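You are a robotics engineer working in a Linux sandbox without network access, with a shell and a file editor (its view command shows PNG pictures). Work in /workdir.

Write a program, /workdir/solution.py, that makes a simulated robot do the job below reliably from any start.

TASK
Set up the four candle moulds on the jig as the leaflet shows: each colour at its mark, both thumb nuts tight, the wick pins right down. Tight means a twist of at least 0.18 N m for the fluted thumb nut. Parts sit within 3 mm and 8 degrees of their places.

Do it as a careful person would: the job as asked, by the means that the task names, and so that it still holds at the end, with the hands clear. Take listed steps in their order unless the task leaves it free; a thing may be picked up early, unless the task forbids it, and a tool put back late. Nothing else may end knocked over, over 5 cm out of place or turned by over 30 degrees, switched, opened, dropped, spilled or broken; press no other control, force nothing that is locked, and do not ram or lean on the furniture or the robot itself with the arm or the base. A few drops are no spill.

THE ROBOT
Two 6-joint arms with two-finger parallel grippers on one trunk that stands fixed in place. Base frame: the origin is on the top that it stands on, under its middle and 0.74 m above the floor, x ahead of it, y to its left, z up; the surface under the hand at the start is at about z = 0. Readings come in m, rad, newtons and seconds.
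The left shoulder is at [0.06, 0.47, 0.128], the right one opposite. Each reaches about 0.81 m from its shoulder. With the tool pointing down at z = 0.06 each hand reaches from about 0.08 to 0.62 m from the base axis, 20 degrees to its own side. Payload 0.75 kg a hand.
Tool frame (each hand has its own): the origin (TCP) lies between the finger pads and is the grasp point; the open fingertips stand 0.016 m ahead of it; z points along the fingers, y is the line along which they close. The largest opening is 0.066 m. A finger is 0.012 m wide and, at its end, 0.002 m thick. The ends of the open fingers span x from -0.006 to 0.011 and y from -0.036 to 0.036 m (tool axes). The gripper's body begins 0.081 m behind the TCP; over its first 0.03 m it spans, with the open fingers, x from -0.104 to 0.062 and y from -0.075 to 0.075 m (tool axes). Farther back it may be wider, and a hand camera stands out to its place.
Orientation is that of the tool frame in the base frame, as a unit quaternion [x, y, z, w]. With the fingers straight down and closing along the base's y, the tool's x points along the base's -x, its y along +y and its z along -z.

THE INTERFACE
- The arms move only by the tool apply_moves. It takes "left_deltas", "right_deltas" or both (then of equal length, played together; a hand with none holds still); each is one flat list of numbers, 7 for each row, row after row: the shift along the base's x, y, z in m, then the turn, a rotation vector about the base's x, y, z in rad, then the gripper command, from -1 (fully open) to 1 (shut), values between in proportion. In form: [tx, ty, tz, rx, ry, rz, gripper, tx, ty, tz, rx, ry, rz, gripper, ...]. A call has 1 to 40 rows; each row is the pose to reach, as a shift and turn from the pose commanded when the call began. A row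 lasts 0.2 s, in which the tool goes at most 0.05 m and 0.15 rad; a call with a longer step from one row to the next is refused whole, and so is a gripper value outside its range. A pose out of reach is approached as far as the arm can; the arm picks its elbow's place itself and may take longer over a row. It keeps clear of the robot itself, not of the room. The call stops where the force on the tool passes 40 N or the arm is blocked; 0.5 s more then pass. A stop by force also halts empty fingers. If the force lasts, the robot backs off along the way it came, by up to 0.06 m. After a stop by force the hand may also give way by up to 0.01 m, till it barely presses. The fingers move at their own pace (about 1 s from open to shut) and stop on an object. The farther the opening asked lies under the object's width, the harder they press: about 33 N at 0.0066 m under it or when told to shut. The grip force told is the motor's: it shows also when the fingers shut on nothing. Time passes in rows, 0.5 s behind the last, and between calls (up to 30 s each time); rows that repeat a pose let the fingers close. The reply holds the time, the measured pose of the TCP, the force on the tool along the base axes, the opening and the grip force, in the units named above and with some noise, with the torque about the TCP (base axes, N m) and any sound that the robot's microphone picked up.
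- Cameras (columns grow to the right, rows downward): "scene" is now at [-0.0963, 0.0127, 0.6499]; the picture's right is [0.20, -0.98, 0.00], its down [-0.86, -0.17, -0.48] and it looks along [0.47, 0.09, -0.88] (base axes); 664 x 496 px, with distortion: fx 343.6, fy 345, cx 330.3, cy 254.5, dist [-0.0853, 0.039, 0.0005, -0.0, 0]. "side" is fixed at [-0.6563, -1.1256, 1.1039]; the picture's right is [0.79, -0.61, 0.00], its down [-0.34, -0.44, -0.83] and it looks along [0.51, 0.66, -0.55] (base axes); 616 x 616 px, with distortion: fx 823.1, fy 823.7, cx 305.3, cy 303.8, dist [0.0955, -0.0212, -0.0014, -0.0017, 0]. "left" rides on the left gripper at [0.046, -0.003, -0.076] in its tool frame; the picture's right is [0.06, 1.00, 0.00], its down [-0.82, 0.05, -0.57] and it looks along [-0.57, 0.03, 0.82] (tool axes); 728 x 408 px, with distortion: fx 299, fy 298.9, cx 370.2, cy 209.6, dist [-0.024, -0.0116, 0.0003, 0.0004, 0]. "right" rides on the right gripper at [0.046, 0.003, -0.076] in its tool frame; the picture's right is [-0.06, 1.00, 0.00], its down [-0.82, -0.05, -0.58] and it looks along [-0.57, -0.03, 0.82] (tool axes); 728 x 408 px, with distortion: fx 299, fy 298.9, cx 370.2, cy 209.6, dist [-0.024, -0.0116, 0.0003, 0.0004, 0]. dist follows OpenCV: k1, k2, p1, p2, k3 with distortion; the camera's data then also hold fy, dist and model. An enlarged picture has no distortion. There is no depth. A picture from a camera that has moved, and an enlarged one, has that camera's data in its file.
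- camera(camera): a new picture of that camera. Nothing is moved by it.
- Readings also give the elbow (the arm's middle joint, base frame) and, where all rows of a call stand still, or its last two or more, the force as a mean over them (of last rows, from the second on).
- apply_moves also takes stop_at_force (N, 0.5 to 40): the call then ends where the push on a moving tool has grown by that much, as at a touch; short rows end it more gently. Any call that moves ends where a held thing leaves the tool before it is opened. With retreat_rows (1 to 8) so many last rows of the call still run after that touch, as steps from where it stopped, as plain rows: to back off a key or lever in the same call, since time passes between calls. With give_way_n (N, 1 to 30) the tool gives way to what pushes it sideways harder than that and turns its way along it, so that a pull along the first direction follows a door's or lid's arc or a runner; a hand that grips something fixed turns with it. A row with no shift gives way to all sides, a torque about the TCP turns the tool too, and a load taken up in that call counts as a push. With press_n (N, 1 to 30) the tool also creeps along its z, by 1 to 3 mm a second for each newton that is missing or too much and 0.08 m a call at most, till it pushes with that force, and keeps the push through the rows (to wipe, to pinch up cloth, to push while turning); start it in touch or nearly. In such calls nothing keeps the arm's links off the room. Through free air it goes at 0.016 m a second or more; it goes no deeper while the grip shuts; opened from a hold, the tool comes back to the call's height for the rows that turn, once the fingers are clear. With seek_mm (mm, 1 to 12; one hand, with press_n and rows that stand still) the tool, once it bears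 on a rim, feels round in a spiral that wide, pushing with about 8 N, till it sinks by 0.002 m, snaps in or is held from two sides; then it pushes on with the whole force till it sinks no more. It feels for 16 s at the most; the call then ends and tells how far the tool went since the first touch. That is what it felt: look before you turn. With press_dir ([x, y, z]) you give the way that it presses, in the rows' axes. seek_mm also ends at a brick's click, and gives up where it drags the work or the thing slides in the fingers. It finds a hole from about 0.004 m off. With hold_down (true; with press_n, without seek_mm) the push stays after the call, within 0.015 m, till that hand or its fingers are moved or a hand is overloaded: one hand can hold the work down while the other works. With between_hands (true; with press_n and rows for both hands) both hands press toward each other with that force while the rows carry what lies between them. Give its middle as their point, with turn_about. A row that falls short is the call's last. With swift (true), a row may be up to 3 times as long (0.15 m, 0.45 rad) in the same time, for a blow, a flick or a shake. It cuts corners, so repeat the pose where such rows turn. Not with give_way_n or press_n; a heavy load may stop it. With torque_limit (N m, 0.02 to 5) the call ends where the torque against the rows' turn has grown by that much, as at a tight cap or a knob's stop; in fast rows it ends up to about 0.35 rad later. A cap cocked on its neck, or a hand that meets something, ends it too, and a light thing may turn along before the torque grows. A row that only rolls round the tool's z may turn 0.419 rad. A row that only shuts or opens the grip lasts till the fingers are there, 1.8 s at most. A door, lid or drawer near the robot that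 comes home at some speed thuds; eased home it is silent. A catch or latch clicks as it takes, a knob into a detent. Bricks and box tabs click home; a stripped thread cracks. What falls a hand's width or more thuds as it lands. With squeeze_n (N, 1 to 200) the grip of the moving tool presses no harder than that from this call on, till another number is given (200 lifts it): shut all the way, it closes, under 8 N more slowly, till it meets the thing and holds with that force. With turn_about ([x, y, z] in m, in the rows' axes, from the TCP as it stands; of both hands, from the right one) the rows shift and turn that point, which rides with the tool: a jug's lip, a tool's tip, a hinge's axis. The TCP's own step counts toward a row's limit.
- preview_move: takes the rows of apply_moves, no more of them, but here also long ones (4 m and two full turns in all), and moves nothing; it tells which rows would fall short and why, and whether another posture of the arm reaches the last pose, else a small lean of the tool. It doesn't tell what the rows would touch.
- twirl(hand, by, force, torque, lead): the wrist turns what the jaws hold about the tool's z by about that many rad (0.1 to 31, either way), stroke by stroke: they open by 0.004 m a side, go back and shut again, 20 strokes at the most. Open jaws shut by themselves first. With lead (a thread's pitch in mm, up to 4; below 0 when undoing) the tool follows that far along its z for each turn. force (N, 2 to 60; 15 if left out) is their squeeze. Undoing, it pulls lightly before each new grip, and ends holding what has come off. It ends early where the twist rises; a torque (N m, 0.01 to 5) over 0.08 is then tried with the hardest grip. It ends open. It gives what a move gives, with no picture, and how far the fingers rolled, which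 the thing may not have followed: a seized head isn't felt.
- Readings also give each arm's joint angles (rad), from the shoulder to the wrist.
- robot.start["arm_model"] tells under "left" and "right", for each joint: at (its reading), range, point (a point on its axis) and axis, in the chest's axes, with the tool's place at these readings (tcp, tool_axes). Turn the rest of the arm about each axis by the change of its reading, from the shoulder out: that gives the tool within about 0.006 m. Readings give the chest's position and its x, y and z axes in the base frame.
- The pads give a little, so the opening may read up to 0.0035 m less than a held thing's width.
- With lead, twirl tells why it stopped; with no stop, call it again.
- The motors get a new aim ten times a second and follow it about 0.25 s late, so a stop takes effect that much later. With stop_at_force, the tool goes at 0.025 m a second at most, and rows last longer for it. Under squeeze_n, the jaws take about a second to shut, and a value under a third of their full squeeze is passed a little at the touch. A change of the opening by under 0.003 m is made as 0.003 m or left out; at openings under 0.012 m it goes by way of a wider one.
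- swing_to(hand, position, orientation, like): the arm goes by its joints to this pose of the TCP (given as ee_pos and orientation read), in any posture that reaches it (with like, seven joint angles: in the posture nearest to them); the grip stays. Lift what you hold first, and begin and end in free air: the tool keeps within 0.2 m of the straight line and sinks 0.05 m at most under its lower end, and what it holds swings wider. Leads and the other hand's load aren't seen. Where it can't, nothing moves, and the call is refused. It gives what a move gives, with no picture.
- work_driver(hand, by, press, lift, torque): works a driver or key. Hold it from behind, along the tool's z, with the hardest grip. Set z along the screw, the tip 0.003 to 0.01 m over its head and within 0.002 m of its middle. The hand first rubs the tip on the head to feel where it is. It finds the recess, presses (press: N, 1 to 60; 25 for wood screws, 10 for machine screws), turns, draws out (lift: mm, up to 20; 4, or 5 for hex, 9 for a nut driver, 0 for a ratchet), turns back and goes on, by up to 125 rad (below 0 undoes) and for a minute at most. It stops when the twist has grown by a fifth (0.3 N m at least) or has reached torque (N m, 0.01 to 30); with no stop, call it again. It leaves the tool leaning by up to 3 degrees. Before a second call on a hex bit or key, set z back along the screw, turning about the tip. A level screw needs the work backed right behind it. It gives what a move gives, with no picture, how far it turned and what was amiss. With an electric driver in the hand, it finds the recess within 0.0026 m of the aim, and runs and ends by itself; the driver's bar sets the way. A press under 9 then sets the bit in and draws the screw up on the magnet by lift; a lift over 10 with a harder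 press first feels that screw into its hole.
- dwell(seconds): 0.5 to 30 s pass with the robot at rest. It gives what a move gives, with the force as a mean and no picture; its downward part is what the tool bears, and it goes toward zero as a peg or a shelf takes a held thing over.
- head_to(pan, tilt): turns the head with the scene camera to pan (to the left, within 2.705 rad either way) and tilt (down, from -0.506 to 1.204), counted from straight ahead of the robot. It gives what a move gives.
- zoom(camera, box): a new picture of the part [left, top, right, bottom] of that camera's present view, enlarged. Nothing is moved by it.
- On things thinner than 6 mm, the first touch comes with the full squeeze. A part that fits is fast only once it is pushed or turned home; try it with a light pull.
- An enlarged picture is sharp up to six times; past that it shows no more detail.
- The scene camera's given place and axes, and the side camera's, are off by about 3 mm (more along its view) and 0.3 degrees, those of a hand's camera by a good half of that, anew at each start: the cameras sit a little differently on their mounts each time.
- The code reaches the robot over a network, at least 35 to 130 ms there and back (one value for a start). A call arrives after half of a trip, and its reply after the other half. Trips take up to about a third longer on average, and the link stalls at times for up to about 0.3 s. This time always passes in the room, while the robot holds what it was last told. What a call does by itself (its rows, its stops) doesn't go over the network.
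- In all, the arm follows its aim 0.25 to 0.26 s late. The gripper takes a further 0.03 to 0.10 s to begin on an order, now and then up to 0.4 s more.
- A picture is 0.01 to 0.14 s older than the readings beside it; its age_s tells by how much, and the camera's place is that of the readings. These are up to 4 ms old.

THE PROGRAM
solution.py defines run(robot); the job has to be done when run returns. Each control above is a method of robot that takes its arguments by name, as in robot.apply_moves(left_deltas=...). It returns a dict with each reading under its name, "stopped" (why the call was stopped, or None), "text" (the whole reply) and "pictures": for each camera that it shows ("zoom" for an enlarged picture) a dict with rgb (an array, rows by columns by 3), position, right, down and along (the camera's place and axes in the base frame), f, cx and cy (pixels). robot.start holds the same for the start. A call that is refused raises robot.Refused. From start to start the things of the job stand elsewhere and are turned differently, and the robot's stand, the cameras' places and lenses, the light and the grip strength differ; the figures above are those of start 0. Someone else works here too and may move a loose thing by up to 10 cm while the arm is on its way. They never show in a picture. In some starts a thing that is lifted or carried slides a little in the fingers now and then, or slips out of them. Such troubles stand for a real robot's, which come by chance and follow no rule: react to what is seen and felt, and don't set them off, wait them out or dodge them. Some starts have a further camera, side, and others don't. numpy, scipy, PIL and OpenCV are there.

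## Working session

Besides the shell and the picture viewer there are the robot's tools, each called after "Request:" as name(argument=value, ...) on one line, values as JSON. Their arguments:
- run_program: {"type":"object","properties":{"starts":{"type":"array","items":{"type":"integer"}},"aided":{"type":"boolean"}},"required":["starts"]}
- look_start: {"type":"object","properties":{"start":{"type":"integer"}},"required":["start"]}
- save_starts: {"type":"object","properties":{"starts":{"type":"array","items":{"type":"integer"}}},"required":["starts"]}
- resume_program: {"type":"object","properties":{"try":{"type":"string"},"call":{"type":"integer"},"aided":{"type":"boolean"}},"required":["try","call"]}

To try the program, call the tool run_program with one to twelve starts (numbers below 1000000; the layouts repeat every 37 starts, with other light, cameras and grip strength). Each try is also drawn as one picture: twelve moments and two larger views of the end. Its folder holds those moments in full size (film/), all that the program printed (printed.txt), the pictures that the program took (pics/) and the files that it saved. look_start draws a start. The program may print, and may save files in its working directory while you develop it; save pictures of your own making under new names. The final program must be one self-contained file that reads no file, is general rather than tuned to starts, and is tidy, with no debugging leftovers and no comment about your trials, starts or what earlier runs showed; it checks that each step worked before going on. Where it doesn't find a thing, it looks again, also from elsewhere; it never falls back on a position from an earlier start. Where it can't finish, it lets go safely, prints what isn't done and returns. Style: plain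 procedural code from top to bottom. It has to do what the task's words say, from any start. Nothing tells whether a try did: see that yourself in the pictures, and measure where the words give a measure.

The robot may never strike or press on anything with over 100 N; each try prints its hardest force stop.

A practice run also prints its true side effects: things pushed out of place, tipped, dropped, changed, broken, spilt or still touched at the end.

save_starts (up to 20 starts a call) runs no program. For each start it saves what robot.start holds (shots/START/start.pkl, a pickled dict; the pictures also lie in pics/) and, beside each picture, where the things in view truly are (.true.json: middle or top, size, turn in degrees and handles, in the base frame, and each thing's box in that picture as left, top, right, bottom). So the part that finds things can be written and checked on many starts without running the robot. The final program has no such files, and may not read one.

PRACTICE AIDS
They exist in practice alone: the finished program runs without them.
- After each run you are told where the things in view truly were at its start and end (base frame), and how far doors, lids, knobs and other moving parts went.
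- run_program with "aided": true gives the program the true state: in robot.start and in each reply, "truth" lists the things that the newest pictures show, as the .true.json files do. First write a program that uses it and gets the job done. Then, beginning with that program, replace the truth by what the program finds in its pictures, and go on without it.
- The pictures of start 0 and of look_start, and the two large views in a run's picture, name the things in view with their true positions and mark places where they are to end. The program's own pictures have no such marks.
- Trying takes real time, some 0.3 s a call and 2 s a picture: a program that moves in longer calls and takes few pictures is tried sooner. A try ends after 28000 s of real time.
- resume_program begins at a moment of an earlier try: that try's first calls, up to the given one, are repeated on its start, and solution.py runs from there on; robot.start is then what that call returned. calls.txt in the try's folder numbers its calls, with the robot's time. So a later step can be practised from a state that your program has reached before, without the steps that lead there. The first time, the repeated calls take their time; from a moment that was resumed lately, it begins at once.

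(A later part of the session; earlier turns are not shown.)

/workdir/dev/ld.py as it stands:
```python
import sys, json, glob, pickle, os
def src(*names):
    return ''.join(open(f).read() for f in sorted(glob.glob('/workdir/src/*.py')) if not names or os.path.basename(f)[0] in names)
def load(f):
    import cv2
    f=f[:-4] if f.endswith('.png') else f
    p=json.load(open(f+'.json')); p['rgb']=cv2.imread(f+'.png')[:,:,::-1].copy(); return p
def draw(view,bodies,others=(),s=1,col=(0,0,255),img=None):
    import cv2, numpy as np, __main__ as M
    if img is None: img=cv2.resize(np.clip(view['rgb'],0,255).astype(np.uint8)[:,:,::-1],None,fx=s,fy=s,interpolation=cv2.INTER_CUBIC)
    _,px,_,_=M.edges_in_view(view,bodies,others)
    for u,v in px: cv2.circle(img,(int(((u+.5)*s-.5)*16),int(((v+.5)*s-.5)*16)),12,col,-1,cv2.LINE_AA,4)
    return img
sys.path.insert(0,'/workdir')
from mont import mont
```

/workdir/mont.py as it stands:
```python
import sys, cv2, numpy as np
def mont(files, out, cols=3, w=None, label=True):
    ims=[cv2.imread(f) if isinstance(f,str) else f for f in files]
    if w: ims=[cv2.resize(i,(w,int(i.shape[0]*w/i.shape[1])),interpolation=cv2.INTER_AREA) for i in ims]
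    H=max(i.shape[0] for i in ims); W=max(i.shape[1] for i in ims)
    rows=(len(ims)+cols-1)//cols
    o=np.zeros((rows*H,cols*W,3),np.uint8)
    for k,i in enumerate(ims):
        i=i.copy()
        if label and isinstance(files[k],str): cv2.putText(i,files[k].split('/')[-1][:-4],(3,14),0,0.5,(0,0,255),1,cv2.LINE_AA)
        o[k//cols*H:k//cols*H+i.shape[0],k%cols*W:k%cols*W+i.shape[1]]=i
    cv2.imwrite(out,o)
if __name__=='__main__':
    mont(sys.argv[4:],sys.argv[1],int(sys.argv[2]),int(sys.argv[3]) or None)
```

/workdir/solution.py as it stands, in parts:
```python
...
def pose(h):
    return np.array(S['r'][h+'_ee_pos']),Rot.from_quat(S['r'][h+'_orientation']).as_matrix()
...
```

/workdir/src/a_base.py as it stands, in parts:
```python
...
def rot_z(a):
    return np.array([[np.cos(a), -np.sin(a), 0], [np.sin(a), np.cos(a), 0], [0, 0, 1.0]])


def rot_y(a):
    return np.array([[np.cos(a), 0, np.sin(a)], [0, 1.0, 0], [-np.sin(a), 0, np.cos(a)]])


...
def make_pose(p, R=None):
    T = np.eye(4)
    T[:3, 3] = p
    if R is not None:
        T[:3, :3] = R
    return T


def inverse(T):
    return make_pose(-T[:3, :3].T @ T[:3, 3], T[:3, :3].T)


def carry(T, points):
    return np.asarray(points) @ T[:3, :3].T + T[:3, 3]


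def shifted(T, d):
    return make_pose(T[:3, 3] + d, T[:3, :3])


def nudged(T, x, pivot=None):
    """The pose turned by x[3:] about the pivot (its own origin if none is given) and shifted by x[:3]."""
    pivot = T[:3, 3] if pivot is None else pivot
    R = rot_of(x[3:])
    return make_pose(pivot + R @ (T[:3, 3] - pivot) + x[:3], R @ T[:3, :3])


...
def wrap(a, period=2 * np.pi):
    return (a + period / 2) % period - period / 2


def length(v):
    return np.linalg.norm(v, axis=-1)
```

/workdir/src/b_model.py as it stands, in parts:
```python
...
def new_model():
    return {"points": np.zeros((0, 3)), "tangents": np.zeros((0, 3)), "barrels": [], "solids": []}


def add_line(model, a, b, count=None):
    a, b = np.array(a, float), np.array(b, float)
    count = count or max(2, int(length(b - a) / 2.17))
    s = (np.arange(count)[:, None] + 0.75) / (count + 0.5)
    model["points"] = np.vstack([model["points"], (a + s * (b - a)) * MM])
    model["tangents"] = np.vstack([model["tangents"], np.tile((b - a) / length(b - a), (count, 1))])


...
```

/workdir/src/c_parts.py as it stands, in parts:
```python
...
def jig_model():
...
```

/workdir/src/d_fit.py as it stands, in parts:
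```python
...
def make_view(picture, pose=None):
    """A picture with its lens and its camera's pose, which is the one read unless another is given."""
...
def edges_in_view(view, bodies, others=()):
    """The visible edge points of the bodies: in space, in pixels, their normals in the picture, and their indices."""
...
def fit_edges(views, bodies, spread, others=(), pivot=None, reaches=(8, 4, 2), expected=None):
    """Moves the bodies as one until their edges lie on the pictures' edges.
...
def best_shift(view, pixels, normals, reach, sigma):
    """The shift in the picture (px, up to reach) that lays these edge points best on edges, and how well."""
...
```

```bash
cd /workdir; cat runs/005_start0/pics/017_zoom.json; echo; cat runs/005_start0/pics/004_scene.json; echo
cat > src/e_arm.py <<'E'
# ---------------------------------------------------------------- the arms

HANDS = ("left", "right")
SHOULDER = {"left": np.array([0.06, 0.47, 0.128]), "right": np.array([0.06, -0.47, 0.128])}
SIGNS = {"left": np.array([-1, 1, 1, -1, 1, -1]), "right": np.ones(6)}
UPPER_ARM, FOREARM, WRIST_TO_TCP, BEND = 0.30594, 0.300, 0.1997, 0.1974
LOWEST = np.array([-2.6, -1.7, 0.55, -2.6, 0.3, -2.98])
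HIGHEST = np.array([2.6, 1.15, 2.9, 2.6, 2.15, 2.98])
FRICTION = np.array([2.5, 18, 9.5, 4.7, 5.7, 2.5]) * 1e-3
FULL_OPEN = 66 * MM
LOCAL_DOUBT = np.r_[[1.2 * MM] * 3, [0.25 * DEG] * 3]
ERROR_DOUBT = np.r_[[0.03] * 6, [5 * MM] * 3, [0.015] * 3, [0.7 * MM] * 3, [0.003] * 3, 0.05, 0.05, 0.1, 0.1, LOCAL_DOUBT]

cell = {}
arms = {}


class Trouble(Exception):
    """A step has gone wrong and has to be begun again."""


def attitude(heading, tilt=0.0):
    """Fingers down, the hand camera looking toward the heading, the fingertips swung that way by the tilt."""
    return rot_z(heading) @ rot_y(-tilt) @ np.diag([-1.0, 1, -1])


def forward(hand, q):
    """The tool's pose at these joint angles, and its Jacobian."""
    waist = rot_z(q[0])
    forearm = waist @ rot_y(q[1] + q[2])
    rolled = forearm @ rot_z(q[3])
    R = rolled @ rot_y(q[4]) @ rot_z(q[5])
    elbow = SHOULDER[hand] + waist @ rot_y(q[1] + BEND)[:, 2] * UPPER_ARM
    wrist = elbow + forearm[:, 2] * FOREARM
    p = wrist + R[:, 2] * WRIST_TO_TCP
    axes = np.array([[0, 0, 1.0], waist[:, 1], waist[:, 1], forearm[:, 2], rolled[:, 1], R[:, 2]])
    hinges = np.array([SHOULDER[hand], SHOULDER[hand], elbow, wrist, wrist, wrist])
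    return make_pose(p, R), np.vstack([np.cross(axes, p - hinges).T, axes.T])


def backward(hand, T, roll=0.0):
    """The joint angles for a pose, with the wrist's roll nearest to the one given; out of reach the arm is straight."""
    w = T[:3, 3] - T[:3, 2] * WRIST_TO_TCP - SHOULDER[hand]
    waist = np.arctan2(w[1], w[0])
    bend = np.arccos(np.clip((w @ w - UPPER_ARM ** 2 - FOREARM ** 2) / (2 * UPPER_ARM * FOREARM), -1, 1))
    raised = np.arctan2(length(w[:2]), w[2]) - np.arctan2(FOREARM * np.sin(bend), UPPER_ARM + FOREARM * np.cos(bend))
    M = (rot_z(waist) @ rot_y(raised + bend)).T @ T[:3, :3]
    return np.array([waist, raised - BEND, bend + BEND, np.arctan2(M[1, 2], M[0, 2]), np.arccos(np.clip(M[2, 2], -1, 1)),
                     roll + wrap(np.arctan2(M[2, 1], -M[2, 0]) - roll)])


def margin_of(q):
    return min((q - LOWEST).min(), (HIGHEST - q).min())


def about(offset):
    """Takes a shift and turn about one point to the same motion about a point that lies offset from it."""
    M = np.eye(6)
    M[:3, 3:] = np.cross(offset, np.eye(3))
    return M


def error_basis(hand, q):
    """How the true tool pose follows from joint offsets, the arm's mount, the tool's mount, sag and a local rest."""
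    T, J = forward(hand, q)
    out = length((T[:3, 3] - 0.15 * T[:3, 2] - SHOULDER[hand])[:2])
    sag = np.c_[J[:, 1] * (out - 0.45), J[:, 2] * (np.sin(q[1] + q[2]) - 1), J[:, 3] * J[2, 3], J[:, 4] * J[2, 4]]
    return np.hstack([J, about(T[:3, 3] - SHOULDER[hand]), np.kron(np.eye(2), T[:3, :3]), sag, np.eye(6)])


def tool_pose(hand, q=None):
    """Where the tool truly is at these joint readings, as far as the pictures have told."""
    q, error = arms[hand]["q"] if q is None else q, arms[hand]["error"]
    return nudged(forward(hand, q + error[:6])[0], error_basis(hand, q)[:, 6:] @ error[6:])


def joints_for(hand, T, roll=0.0):
    """The joint readings at which the tool truly has this pose."""
    error = arms[hand]["error"]
    q = backward(hand, T, roll)
    for _ in range(2):
        q = backward(hand, nudged(T, -error_basis(hand, q)[:, 6:] @ error[6:]), roll) - error[:6]
    return q


def take_readings(reply):
    for hand, arm in arms.items():
        q = np.array(reply[hand + "_joint angles"])[[0, 1, 3, 4, 5, 6]] * SIGNS[hand]
        T, J = forward(hand, q)
        read = make_pose(reply[hand + "_ee_pos"], Rotation.from_quat(reply[hand + "_orientation"]).as_matrix())
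        weighed = J.T / np.square([0.1 * MM] * 3 + [0.0007] * 3)
        arm["q"] = q + np.linalg.solve(weighed @ J + np.eye(6) / 0.0006 ** 2, weighed @ gap(read, T))
        arm["width"], arm["squeeze"] = reply[hand + "_width"], reply[hand + "_grip_force"]
    return reply


def set_up_arms(start):
    for hand in HANDS:
        arms[hand] = {"error": np.zeros(len(ERROR_DOUBT)), "doubt": np.diag(ERROR_DOUBT ** 2), "opening": FULL_OPEN,
                      "lag": np.c_[np.zeros(6), FRICTION], "way": np.zeros(6), "holds": None, "knows jig": False,
                      "lag doubt": np.array([np.diag([0.02 ** 2, (0.25 * f) ** 2]) for f in FRICTION])}
    take_readings(start)
    for arm in arms.values():
        arm["command"], arm["looked at"] = arm["q"].copy(), arm["q"].copy()


def lose_command(hand):
    """After a call that ends where it likes, the command is taken to lie where the arm has come to rest."""
    arm = arms[hand]
    arm["command"] = arm["q"] + arm["lag"][:, 0]
    arm["lag doubt"][:, 0, 0] += 0.02 ** 2


def send(hand, commands, pace, **options):
    """Plays joint commands as rows of at most pace metres."""
    arm, rows, last = arms[hand], [], arms[hand]["command"]
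    for command in commands:
        step = gap(forward(hand, command)[0], forward(hand, last)[0])
        count = max(length(step[:3]) / pace, length(step[3:]) / 0.13, np.abs(command - last).max() / 0.13)
        rows += list(np.linspace(last, command, int(count) + 2)[1:])
        last = command
    grip = float(np.clip(1 - 2 * arm["opening"] / FULL_OPEN, -1, 1))
    while rows:
        count = 40 if np.abs(np.array(rows[:40]) - arm["command"]).sum(1).max() < 2.8 else 16
        part, rows = rows[:count], rows[count:]
        start = forward(hand, arm["command"])[0]
        deltas = [float(v) for q in part for v in np.r_[gap(forward(hand, q)[0], start), grip]]
        reply = take_readings(cell["robot"].apply_moves(**{hand + "_deltas": deltas}, **options))
        arm["command"] = part[-1]
        if reply["stopped"]:
            lose_command(hand)
            raise Trouble(f"the {hand} arm was stopped: {reply['stopped']}")


def drive(hand, path, pace=0.042, free=True):
    """Leads the joints through these readings; each command is ahead by what weight and friction hold back.

    The lag of a joint is a bias and a friction band; both are learnt from the moves through free air.
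    """
    arm, commands = arms[hand], []
    before, last, command, run = arm["q"], arm["q"], arm["command"], np.zeros(6)
    for q in path:
        moves = np.abs(q - last) > 0.0004
        way = np.where(moves, np.sign(q - last), arm["way"])
        run = np.where(way == arm["way"], run, 0) + moves * np.abs(q - last)
        command = np.where(moves, q + arm["lag"][:, 0] + way * arm["lag"][:, 1], command)
        arm["way"], last = way, np.where(moves, q, last)
        commands.append(command)
    send(hand, commands, pace)
    change = np.abs(arm["q"] - before)
    for j in np.flatnonzero(run * free):
        arm["lag doubt"][j] += np.diag([2.0, 0.3]) * FRICTION[j] ** 2 * min(0.003 + change.max() ** 2, 0.25)
        H, P = np.array([1, arm["way"][j]]), arm["lag doubt"][j]
        miss = command[j] - arm["q"][j] - H @ arm["lag"][j]
        if change[j] > 0.0007 or miss * H[1] > 0:
            gain = P @ H / (H @ P @ H + (0.0003 + 0.03 * FRICTION[j]) ** 2)
            arm["lag"][j] += gain * miss
            arm["lag doubt"][j] = P - np.outer(gain, H @ P)


def set_fingers(hand, opening, **options):
    arms[hand]["opening"] = float(np.clip(opening, 0, FULL_OPEN))
    send(hand, [arms[hand]["command"]], 0.042, **options)


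def glide(hand, goal, step=0.02, free=True):
    """Moves the tool along a straight line, by about step metres a row."""
    start, path = tool_pose(hand), [arms[hand]["q"]]
    way = gap(goal, start)
    for s in np.linspace(0, 1, int(max(length(way[:3]) / step, length(way[3:]) / 0.12)) + 2)[1:]:
        path.append(joints_for(hand, nudged(start, s * way), path[-1][5]))
    if margin_of(path[-1]) < -0.06:
        raise Trouble(f"the {hand} arm does not reach that far")
    drive(hand, path[1:], free=free)


def eased(hand, T, roll=0.0):
    """The joints for a pose in passing; where the arm does not reach it, the tool leans outward until it does."""
    out = T[:3, 3] - SHOULDER[hand]
    axis = np.array([out[1], -out[0], 0]) / length(out[:2])
    for lean in np.arange(0, 60, 2) * DEG:
        q = joints_for(hand, nudged(T, np.r_[0, 0, 0, lean * axis]), roll)
        if q[2] > LOWEST[2] and q[4] < HIGHEST[4]:
            break
    return q


def rising(hand, T, roll, height):
    """The joints along the way straight up from a pose to a height."""
    rise = max(height - T[2, 3], 0)
    return [eased(hand, shifted(T, [0, 0, z]), roll) for z in np.linspace(0, rise, int(rise / 0.03) + 2)]


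def travel(hand, goal, height):
    """Takes the tool up to a height, across, and down to the goal."""
    up = rising(hand, tool_pose(hand), arms[hand]["q"][5], height)
    down = rising(hand, goal, joints_for(hand, goal)[5], height)[::-1]
    count = int(np.abs(down[0] - up[-1]).max() / 0.1) + 2
    across = []
    for q in np.linspace(up[-1], down[0], count)[1:-1]:
        T = tool_pose(hand, q)
        across.append(eased(hand, shifted(T, [0, 0, max(height - T[2, 3], 0)]), q[5]))
    drive(hand, up[1:] + across + down)


def settle(hand, goal, point, within=0.4 * MM, tries=5):
    """Brings a point of the tool over its place at the goal pose, by the light joints alone once it is near."""
    weights = 1 / np.r_[within, within, 2.5 * MM, 1.2 * DEG, 1.2 * DEG, 0.7 * DEG]
    for _ in range(tries):
        T, q = tool_pose(hand), arms[hand]["q"]
        off = np.r_[carry(goal, point) - carry(T, point), gap(goal, T)[3:]] * weights
        if length(off[:2]) < 1 and np.abs(off[2:]).max() < 1:
            return True
        J = weights[:, None] * (about(T[:3, :3] @ point) @ forward(hand, q)[1])
        for used in ([0, 4, 5], [0, 3, 4, 5], [0, 1, 2, 3, 4, 5]):
            step = np.zeros(6)
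            step[used] = np.linalg.lstsq(J[:, used], off, rcond=None)[0]
            if np.abs(off - J @ step).max() < 0.85:
                break
        drive(hand, [q + step])
    return False


def park(hand):
    """Takes the hand out to its own side, clear of the work and of the head camera's view."""
    goal = make_pose(SHOULDER[hand] + [0.21, 0, 0.172], attitude(0))
    if length(tool_pose(hand)[:3, 3] - goal[:3, 3]) > 0.04:
        travel(hand, goal, 0.22)


E
cat > src/f_hand.py <<'E'
# ---------------------------------------------------------------- the hands and their cameras

TIP = 16 * MM


def add_hull(model, points):
    planes = np.unique(np.round(ConvexHull(np.array(points) * MM).equations, 6), axis=0)
    model["solids"].append((planes * [1, 1, 1, -1], None))


def hand_model(opening):
    """The gripper in the tool frame: its bulk, and the three edges of each finger that its camera sees against the room."""
    model, half = new_model(), opening / 2 / MM
    for s in (-1, 1):
        add_line(model, (8.2, s * (half + 2.6), 15.9), (15.6, s * (half + 17.3), -20))
        add_line(model, (8.2, s * (half + 0.1), 15.9), (-1.5, s * (half + 0.1), 15.9))
        add_line(model, (-1.5, s * (half + 0.1), 15.9), (-19, s * (half + 4.8), -35))
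        add_hull(model, [(x, s * (half + y), z) for xs, ys, z in (
            ((-4, 9), (-0.4, 3), 16.5), ((-14, 17), (2, 19), -20), ((-27, 28), (4, 28), -54), ((-25, 25), (2, 28), -81))
            for x in xs for y in ys])
    for xs, ys, zs in (((-27, 23), (-76, 76), (-112, -80)), ((20, 60), (-11, 11), (-98, -79)),
                       ((-112, -58), (-23, 23), (-145, -92)), ((-60, 30), (-30, 30), (-230, -108))):
        add_hull(model, [(x, y, z) for x in xs for y in ys for z in zs])
    return model


def hand_body(hand, pose=None):
    return hand_model(arms[hand]["width"]), tool_pose(hand) if pose is None else pose


def snap(hand):
    """A picture of the hand's camera, placed by what is known of the arm."""
    view = make_view(cell["robot"].camera(camera=hand)["pictures"][hand])
    view["pose"] = tool_pose(hand) @ arms[hand].setdefault("eye", inverse(forward(hand, arms[hand]["q"])[0]) @ view["read"])
    return view


def find_fingers(hand, views):
    """Finds how the camera sits on the hand, from where it sees the open fingers."""
    fingers, eye = dict(hand_model(FULL_OPEN), solids=[]), arms[hand]["eye"]
    darkest = np.min([view["rgb"].max(2) for view in views], 0) if len(views) < 2 else np.max([view["rgb"].max(2) for view in views], 0)
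    view = dict(views[0], pose=eye, cache={}, rgb=np.repeat(np.clip(darkest, 50, 120)[..., None], 3, 2))
    motion, share, _ = fit_edges([view], [(fingers, np.eye(4))], [2 * MM] * 3 + [0.003] * 3, pivot=eye[:3, 3],
                                 reaches=(24, 16, 8, 4, 2))
    if share > 0.6:
        arms[hand]["eye"] = inverse(motion) @ eye
    return share > 0.6


def arm_doubt(hand):
    """The covariance of the tool's pose; what was learnt locally fades as the arm moves on."""
    arm = arms[hand]
    keep = np.exp(-length((arm["q"] - arm["looked at"]) * [1, 1, 1, 0.5, 0.5, 0.3]) / 0.4 - 0.02)
    scale = np.r_[np.ones(len(ERROR_DOUBT) - 6), [keep] * 6]
    arm["doubt"] = arm["doubt"] * np.outer(scale, scale) + np.diag(ERROR_DOUBT ** 2 * (1 - scale ** 2))
    arm["error"], arm["looked at"] = arm["error"] * scale, arm["q"].copy()
    B = error_basis(hand, arm["q"])
    return B @ arm["doubt"] @ B.T


def learn_pose(hand, motion, prior, cov):
    """Takes in a fit that had to move the room by this motion: in truth the tool is off by its inverse."""
    arm, B = arms[hand], error_basis(hand, arms[hand]["q"])
    before = tool_pose(hand)
    gain = arm["doubt"] @ B.T @ np.linalg.inv(prior)
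    step = gain @ gap(inverse(motion) @ before, before)
    arm["error"] = arm["error"] + step
    arm["doubt"] = arm["doubt"] - gain @ (prior - cov) @ gain.T
    arm["error"][-6:] += gap(nudged(before, B @ step), tool_pose(hand))


def turned_onto(view, bodies, others, reach, rolls):
    """The motion about the camera that lays the bodies' edges best on the picture's, by search."""
    eye, axes, best = view["pose"][:3, 3], view["pose"][:3, :3], (-1, np.eye(4))
    for roll in rolls:
        motion = nudged(np.eye(4), np.r_[0, 0, 0, roll * axes[:, 2]], eye)
        _, pixels, normals, _ = edges_in_view(view, [(model, motion @ pose) for model, pose in bodies], others)
        if len(pixels) > 20:
            shift, score = best_shift(view, pixels, normals, reach, 2.0)
            a, b = (axes @ np.r_[(pixels.mean(0) + s - view["centre"]) / view["f"], 1] for s in (0, shift))
            if score > best[0]:
                best = score, nudged(motion, np.r_[0, 0, 0, np.cross(a / length(a), b / length(b))], eye)
    return best[1]


def take_bearings(hand, view, bodies, others):
    """Corrects what is known of the arm from things of known place in its picture; tells how well they fitted."""
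    prior, tool = arm_doubt(hand), tool_pose(hand)
    view["pose"] = tool @ arms[hand]["eye"]
    others = others + [hand_body(hand)]
    rough = np.sqrt(np.trace(prior[3:, 3:])) > 1.5 * DEG
    best = (0, None, None)
    for reach in (44,) if rough else (0, 20):
        guess = turned_onto(view, bodies, others, reach, np.arange(-6, 7, 2) * DEG * rough if rough else [0]) if reach else np.eye(4)
        motion, share, cov = fit_edges([view], [(model, guess @ pose) for model, pose in bodies], prior, others, tool[:3, 3],
                                       (16, 12, 8, 6, 4, 2, 2) if rough else (8, 6, 4, 2, 2), inverse(guess))
        best = max(best, (share, motion @ guess, cov), key=lambda fit: fit[0])
        if share > 0.6:
            break
    if best[0] > 0.45:
        learn_pose(hand, best[1], prior, best[2])
        view["pose"] = tool_pose(hand) @ arms[hand]["eye"]
    return best[0]


E
cat > dev/build.py <<'E'
import sys
from ld import src
open('/workdir/solution.py','w').write((src(*sys.argv[1]) if sys.argv[1]!='all' else src())+''.join('\n'+open('/workdir/dev/'+f).read() for f in sys.argv[2:]))
import py_compile; py_compile.compile('/workdir/solution.py',cfile='/tmp/x.pyc',doraise=True)
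E
cat > dev/rec.py <<'E'
import pickle, time, traceback
np.set_printoptions(precision=2, suppress=True, linewidth=200)
LOG=[]; U=np.r_[[1000]*3,[57.3]*3]
class Rec:
    def __init__(s,r): s.r=r; s.start=r.start; s.Refused=r.Refused; s.n=0; s.t=0
    def __getattr__(s,name):
        def f(**k):
            s.n+=1; r=getattr(s.r,name)(**k); s.t=r.get('t',s.t)
            d={a:b for a,b in r.items() if a!='pictures'}; d.update(call=name,args=k,n=s.n); LOG.append(d); s.last=r
            return r
        return f
def finish(): pickle.dump(LOG,open('log.pkl','wb'))
E
cat > dev/e4.py <<'E'
def run(robot):
    robot=cell['robot']=Rec(robot); set_up_arms(robot.start)
    try: body(robot)
    except Exception: traceback.print_exc()
    finish()
def body(robot):
    T=robot.start['truth']; T=T['things'] if isinstance(T,dict) else T
    pins=[t['centre'] for t in T if t['name']=='wick pin']
    J=make_pose([pins[0][0]-0.136,round((max(p[1] for p in pins)+0.251)/.05)*.05,0]) if pins else None
    out=[]
    for h in HANDS:
        goal=make_pose(SHOULDER[h]+[0.21,0,0.172],attitude(0))
        r=take_readings(robot.swing_to(hand=h,position=list(goal[:3,3]),orientation=list(Rotation.from_matrix(goal[:3,:3]).as_quat())))
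        arms[h]['command']=backward(h,goal); out.append(('swing',h,(arms[h]['command']-arms[h]['q'])*1000,r['text'][:200]))
    robot.head_to(pan=float(np.arctan2(J[1,3],0.75)),tilt=1.0)
    robot.camera(camera='scene')
    for i in range(4):
        for j in range(3): robot.zoom(camera='scene',box=[166*i,60+124*j,166*i+166,60+124*j+124])
    JIG=jig_model()
    for h in HANDS:
        s=1 if h=='left' else -1; views=[]
        c=np.array([J[0,3],np.clip(J[1,3]+s*0.1,*sorted((s*0.03,s*0.4))),0.19])
        for k,(phi,d) in enumerate(((-90*s,0),(-20*s,0),(-180*s,0.03))):
            g=make_pose(c+[0,s*d,0],attitude(phi*DEG)); travel(h,g,0.19); e=gap(tool_pose(h),g)*U
            v=snap(h); views.append(v)
            if k==0: ok=find_fingers(h,views)
            a=tool_pose(h); sh=take_bearings(h,v,[(JIG,J)],[]); out.append((h,k,ok,round(sh,2),e,gap(tool_pose(h),a)*U,arms[h]['lag'].T*1000))
        for d in([0,0,-.012],[.003,.002,-.02],[0,0,0]):
            g2=shifted(g,d); glide(h,g2); e=gap(tool_pose(h),g2)*U; n=robot.n; ok=settle(h,g2,np.array([0,0,.016])); out.append(('settle',e,ok,robot.n-n,gap(tool_pose(h),g2)*U))
        for p in([0.4,0.35,0.16],[0.2,0.25,0.16]):
            travel(h,make_pose(np.array(p)*[1,s,1],attitude(-30*s*DEG)),0.19); snap(h)
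        park(h)
    out.append(robot.preview_move(left_deltas=[0.9,0,0,0,0,0,-1])['text'])
    open('out.txt','w').write('\n'.join(' '.join(str(x).replace('\n','') for x in o) if isinstance(o,tuple) else o for o in out))
E
cd dev; python3 build.py abcdef rec.py e4.py; python3 - <<'E'
from ld import *
exec(src())
np.set_printoptions(precision=4,suppress=True,linewidth=200)
S=pickle.load(open('../shots/3/start.pkl','rb')); set_up_arms(S)
h='left'; arms[h]['error']=np.random.randn(len(ERROR_DOUBT))*ERROR_DOUBT
g=make_pose([.3,.1,.1],attitude(1.,.1)); print(gap(tool_pose(h,joints_for(h,g)),g))
a=np.array([.1,.2,.3]); print(about(a)@np.r_[0,0,0,1,2,3],np.cross([1,2,3],a))
E
```

```text
{"position": [-0.0963, 0.0127, 0.6499], "right": [0.1954, -0.9807, 0.0], "down": [-0.8616, -0.1716, -0.4778], "along": [0.4686, 0.0934, -0.8785], "f": 1050.0, "cx": 545.9, "cy": 557.4, "age_s": 0.1}
{"position": [-0.0963, 0.0127, 0.6499], "right": [0.1954, -0.9807, 0.0], "down": [-0.8616, -0.1716, -0.4778], "along": [0.4686, 0.0933, -0.8785], "f": 343.6, "cx": 330.3, "cy": 254.5, "fy": 345.0, "dist": [-0.0853, 0.039, 0.0005, -0.0, 0], "model": "radial", "age_s": 0.086}
[-0.     -0.      0.     -0.0001 -0.      0.    ]
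[-0.  0.  0.  1.  2.  3.] [-0.  0.  0.]
```

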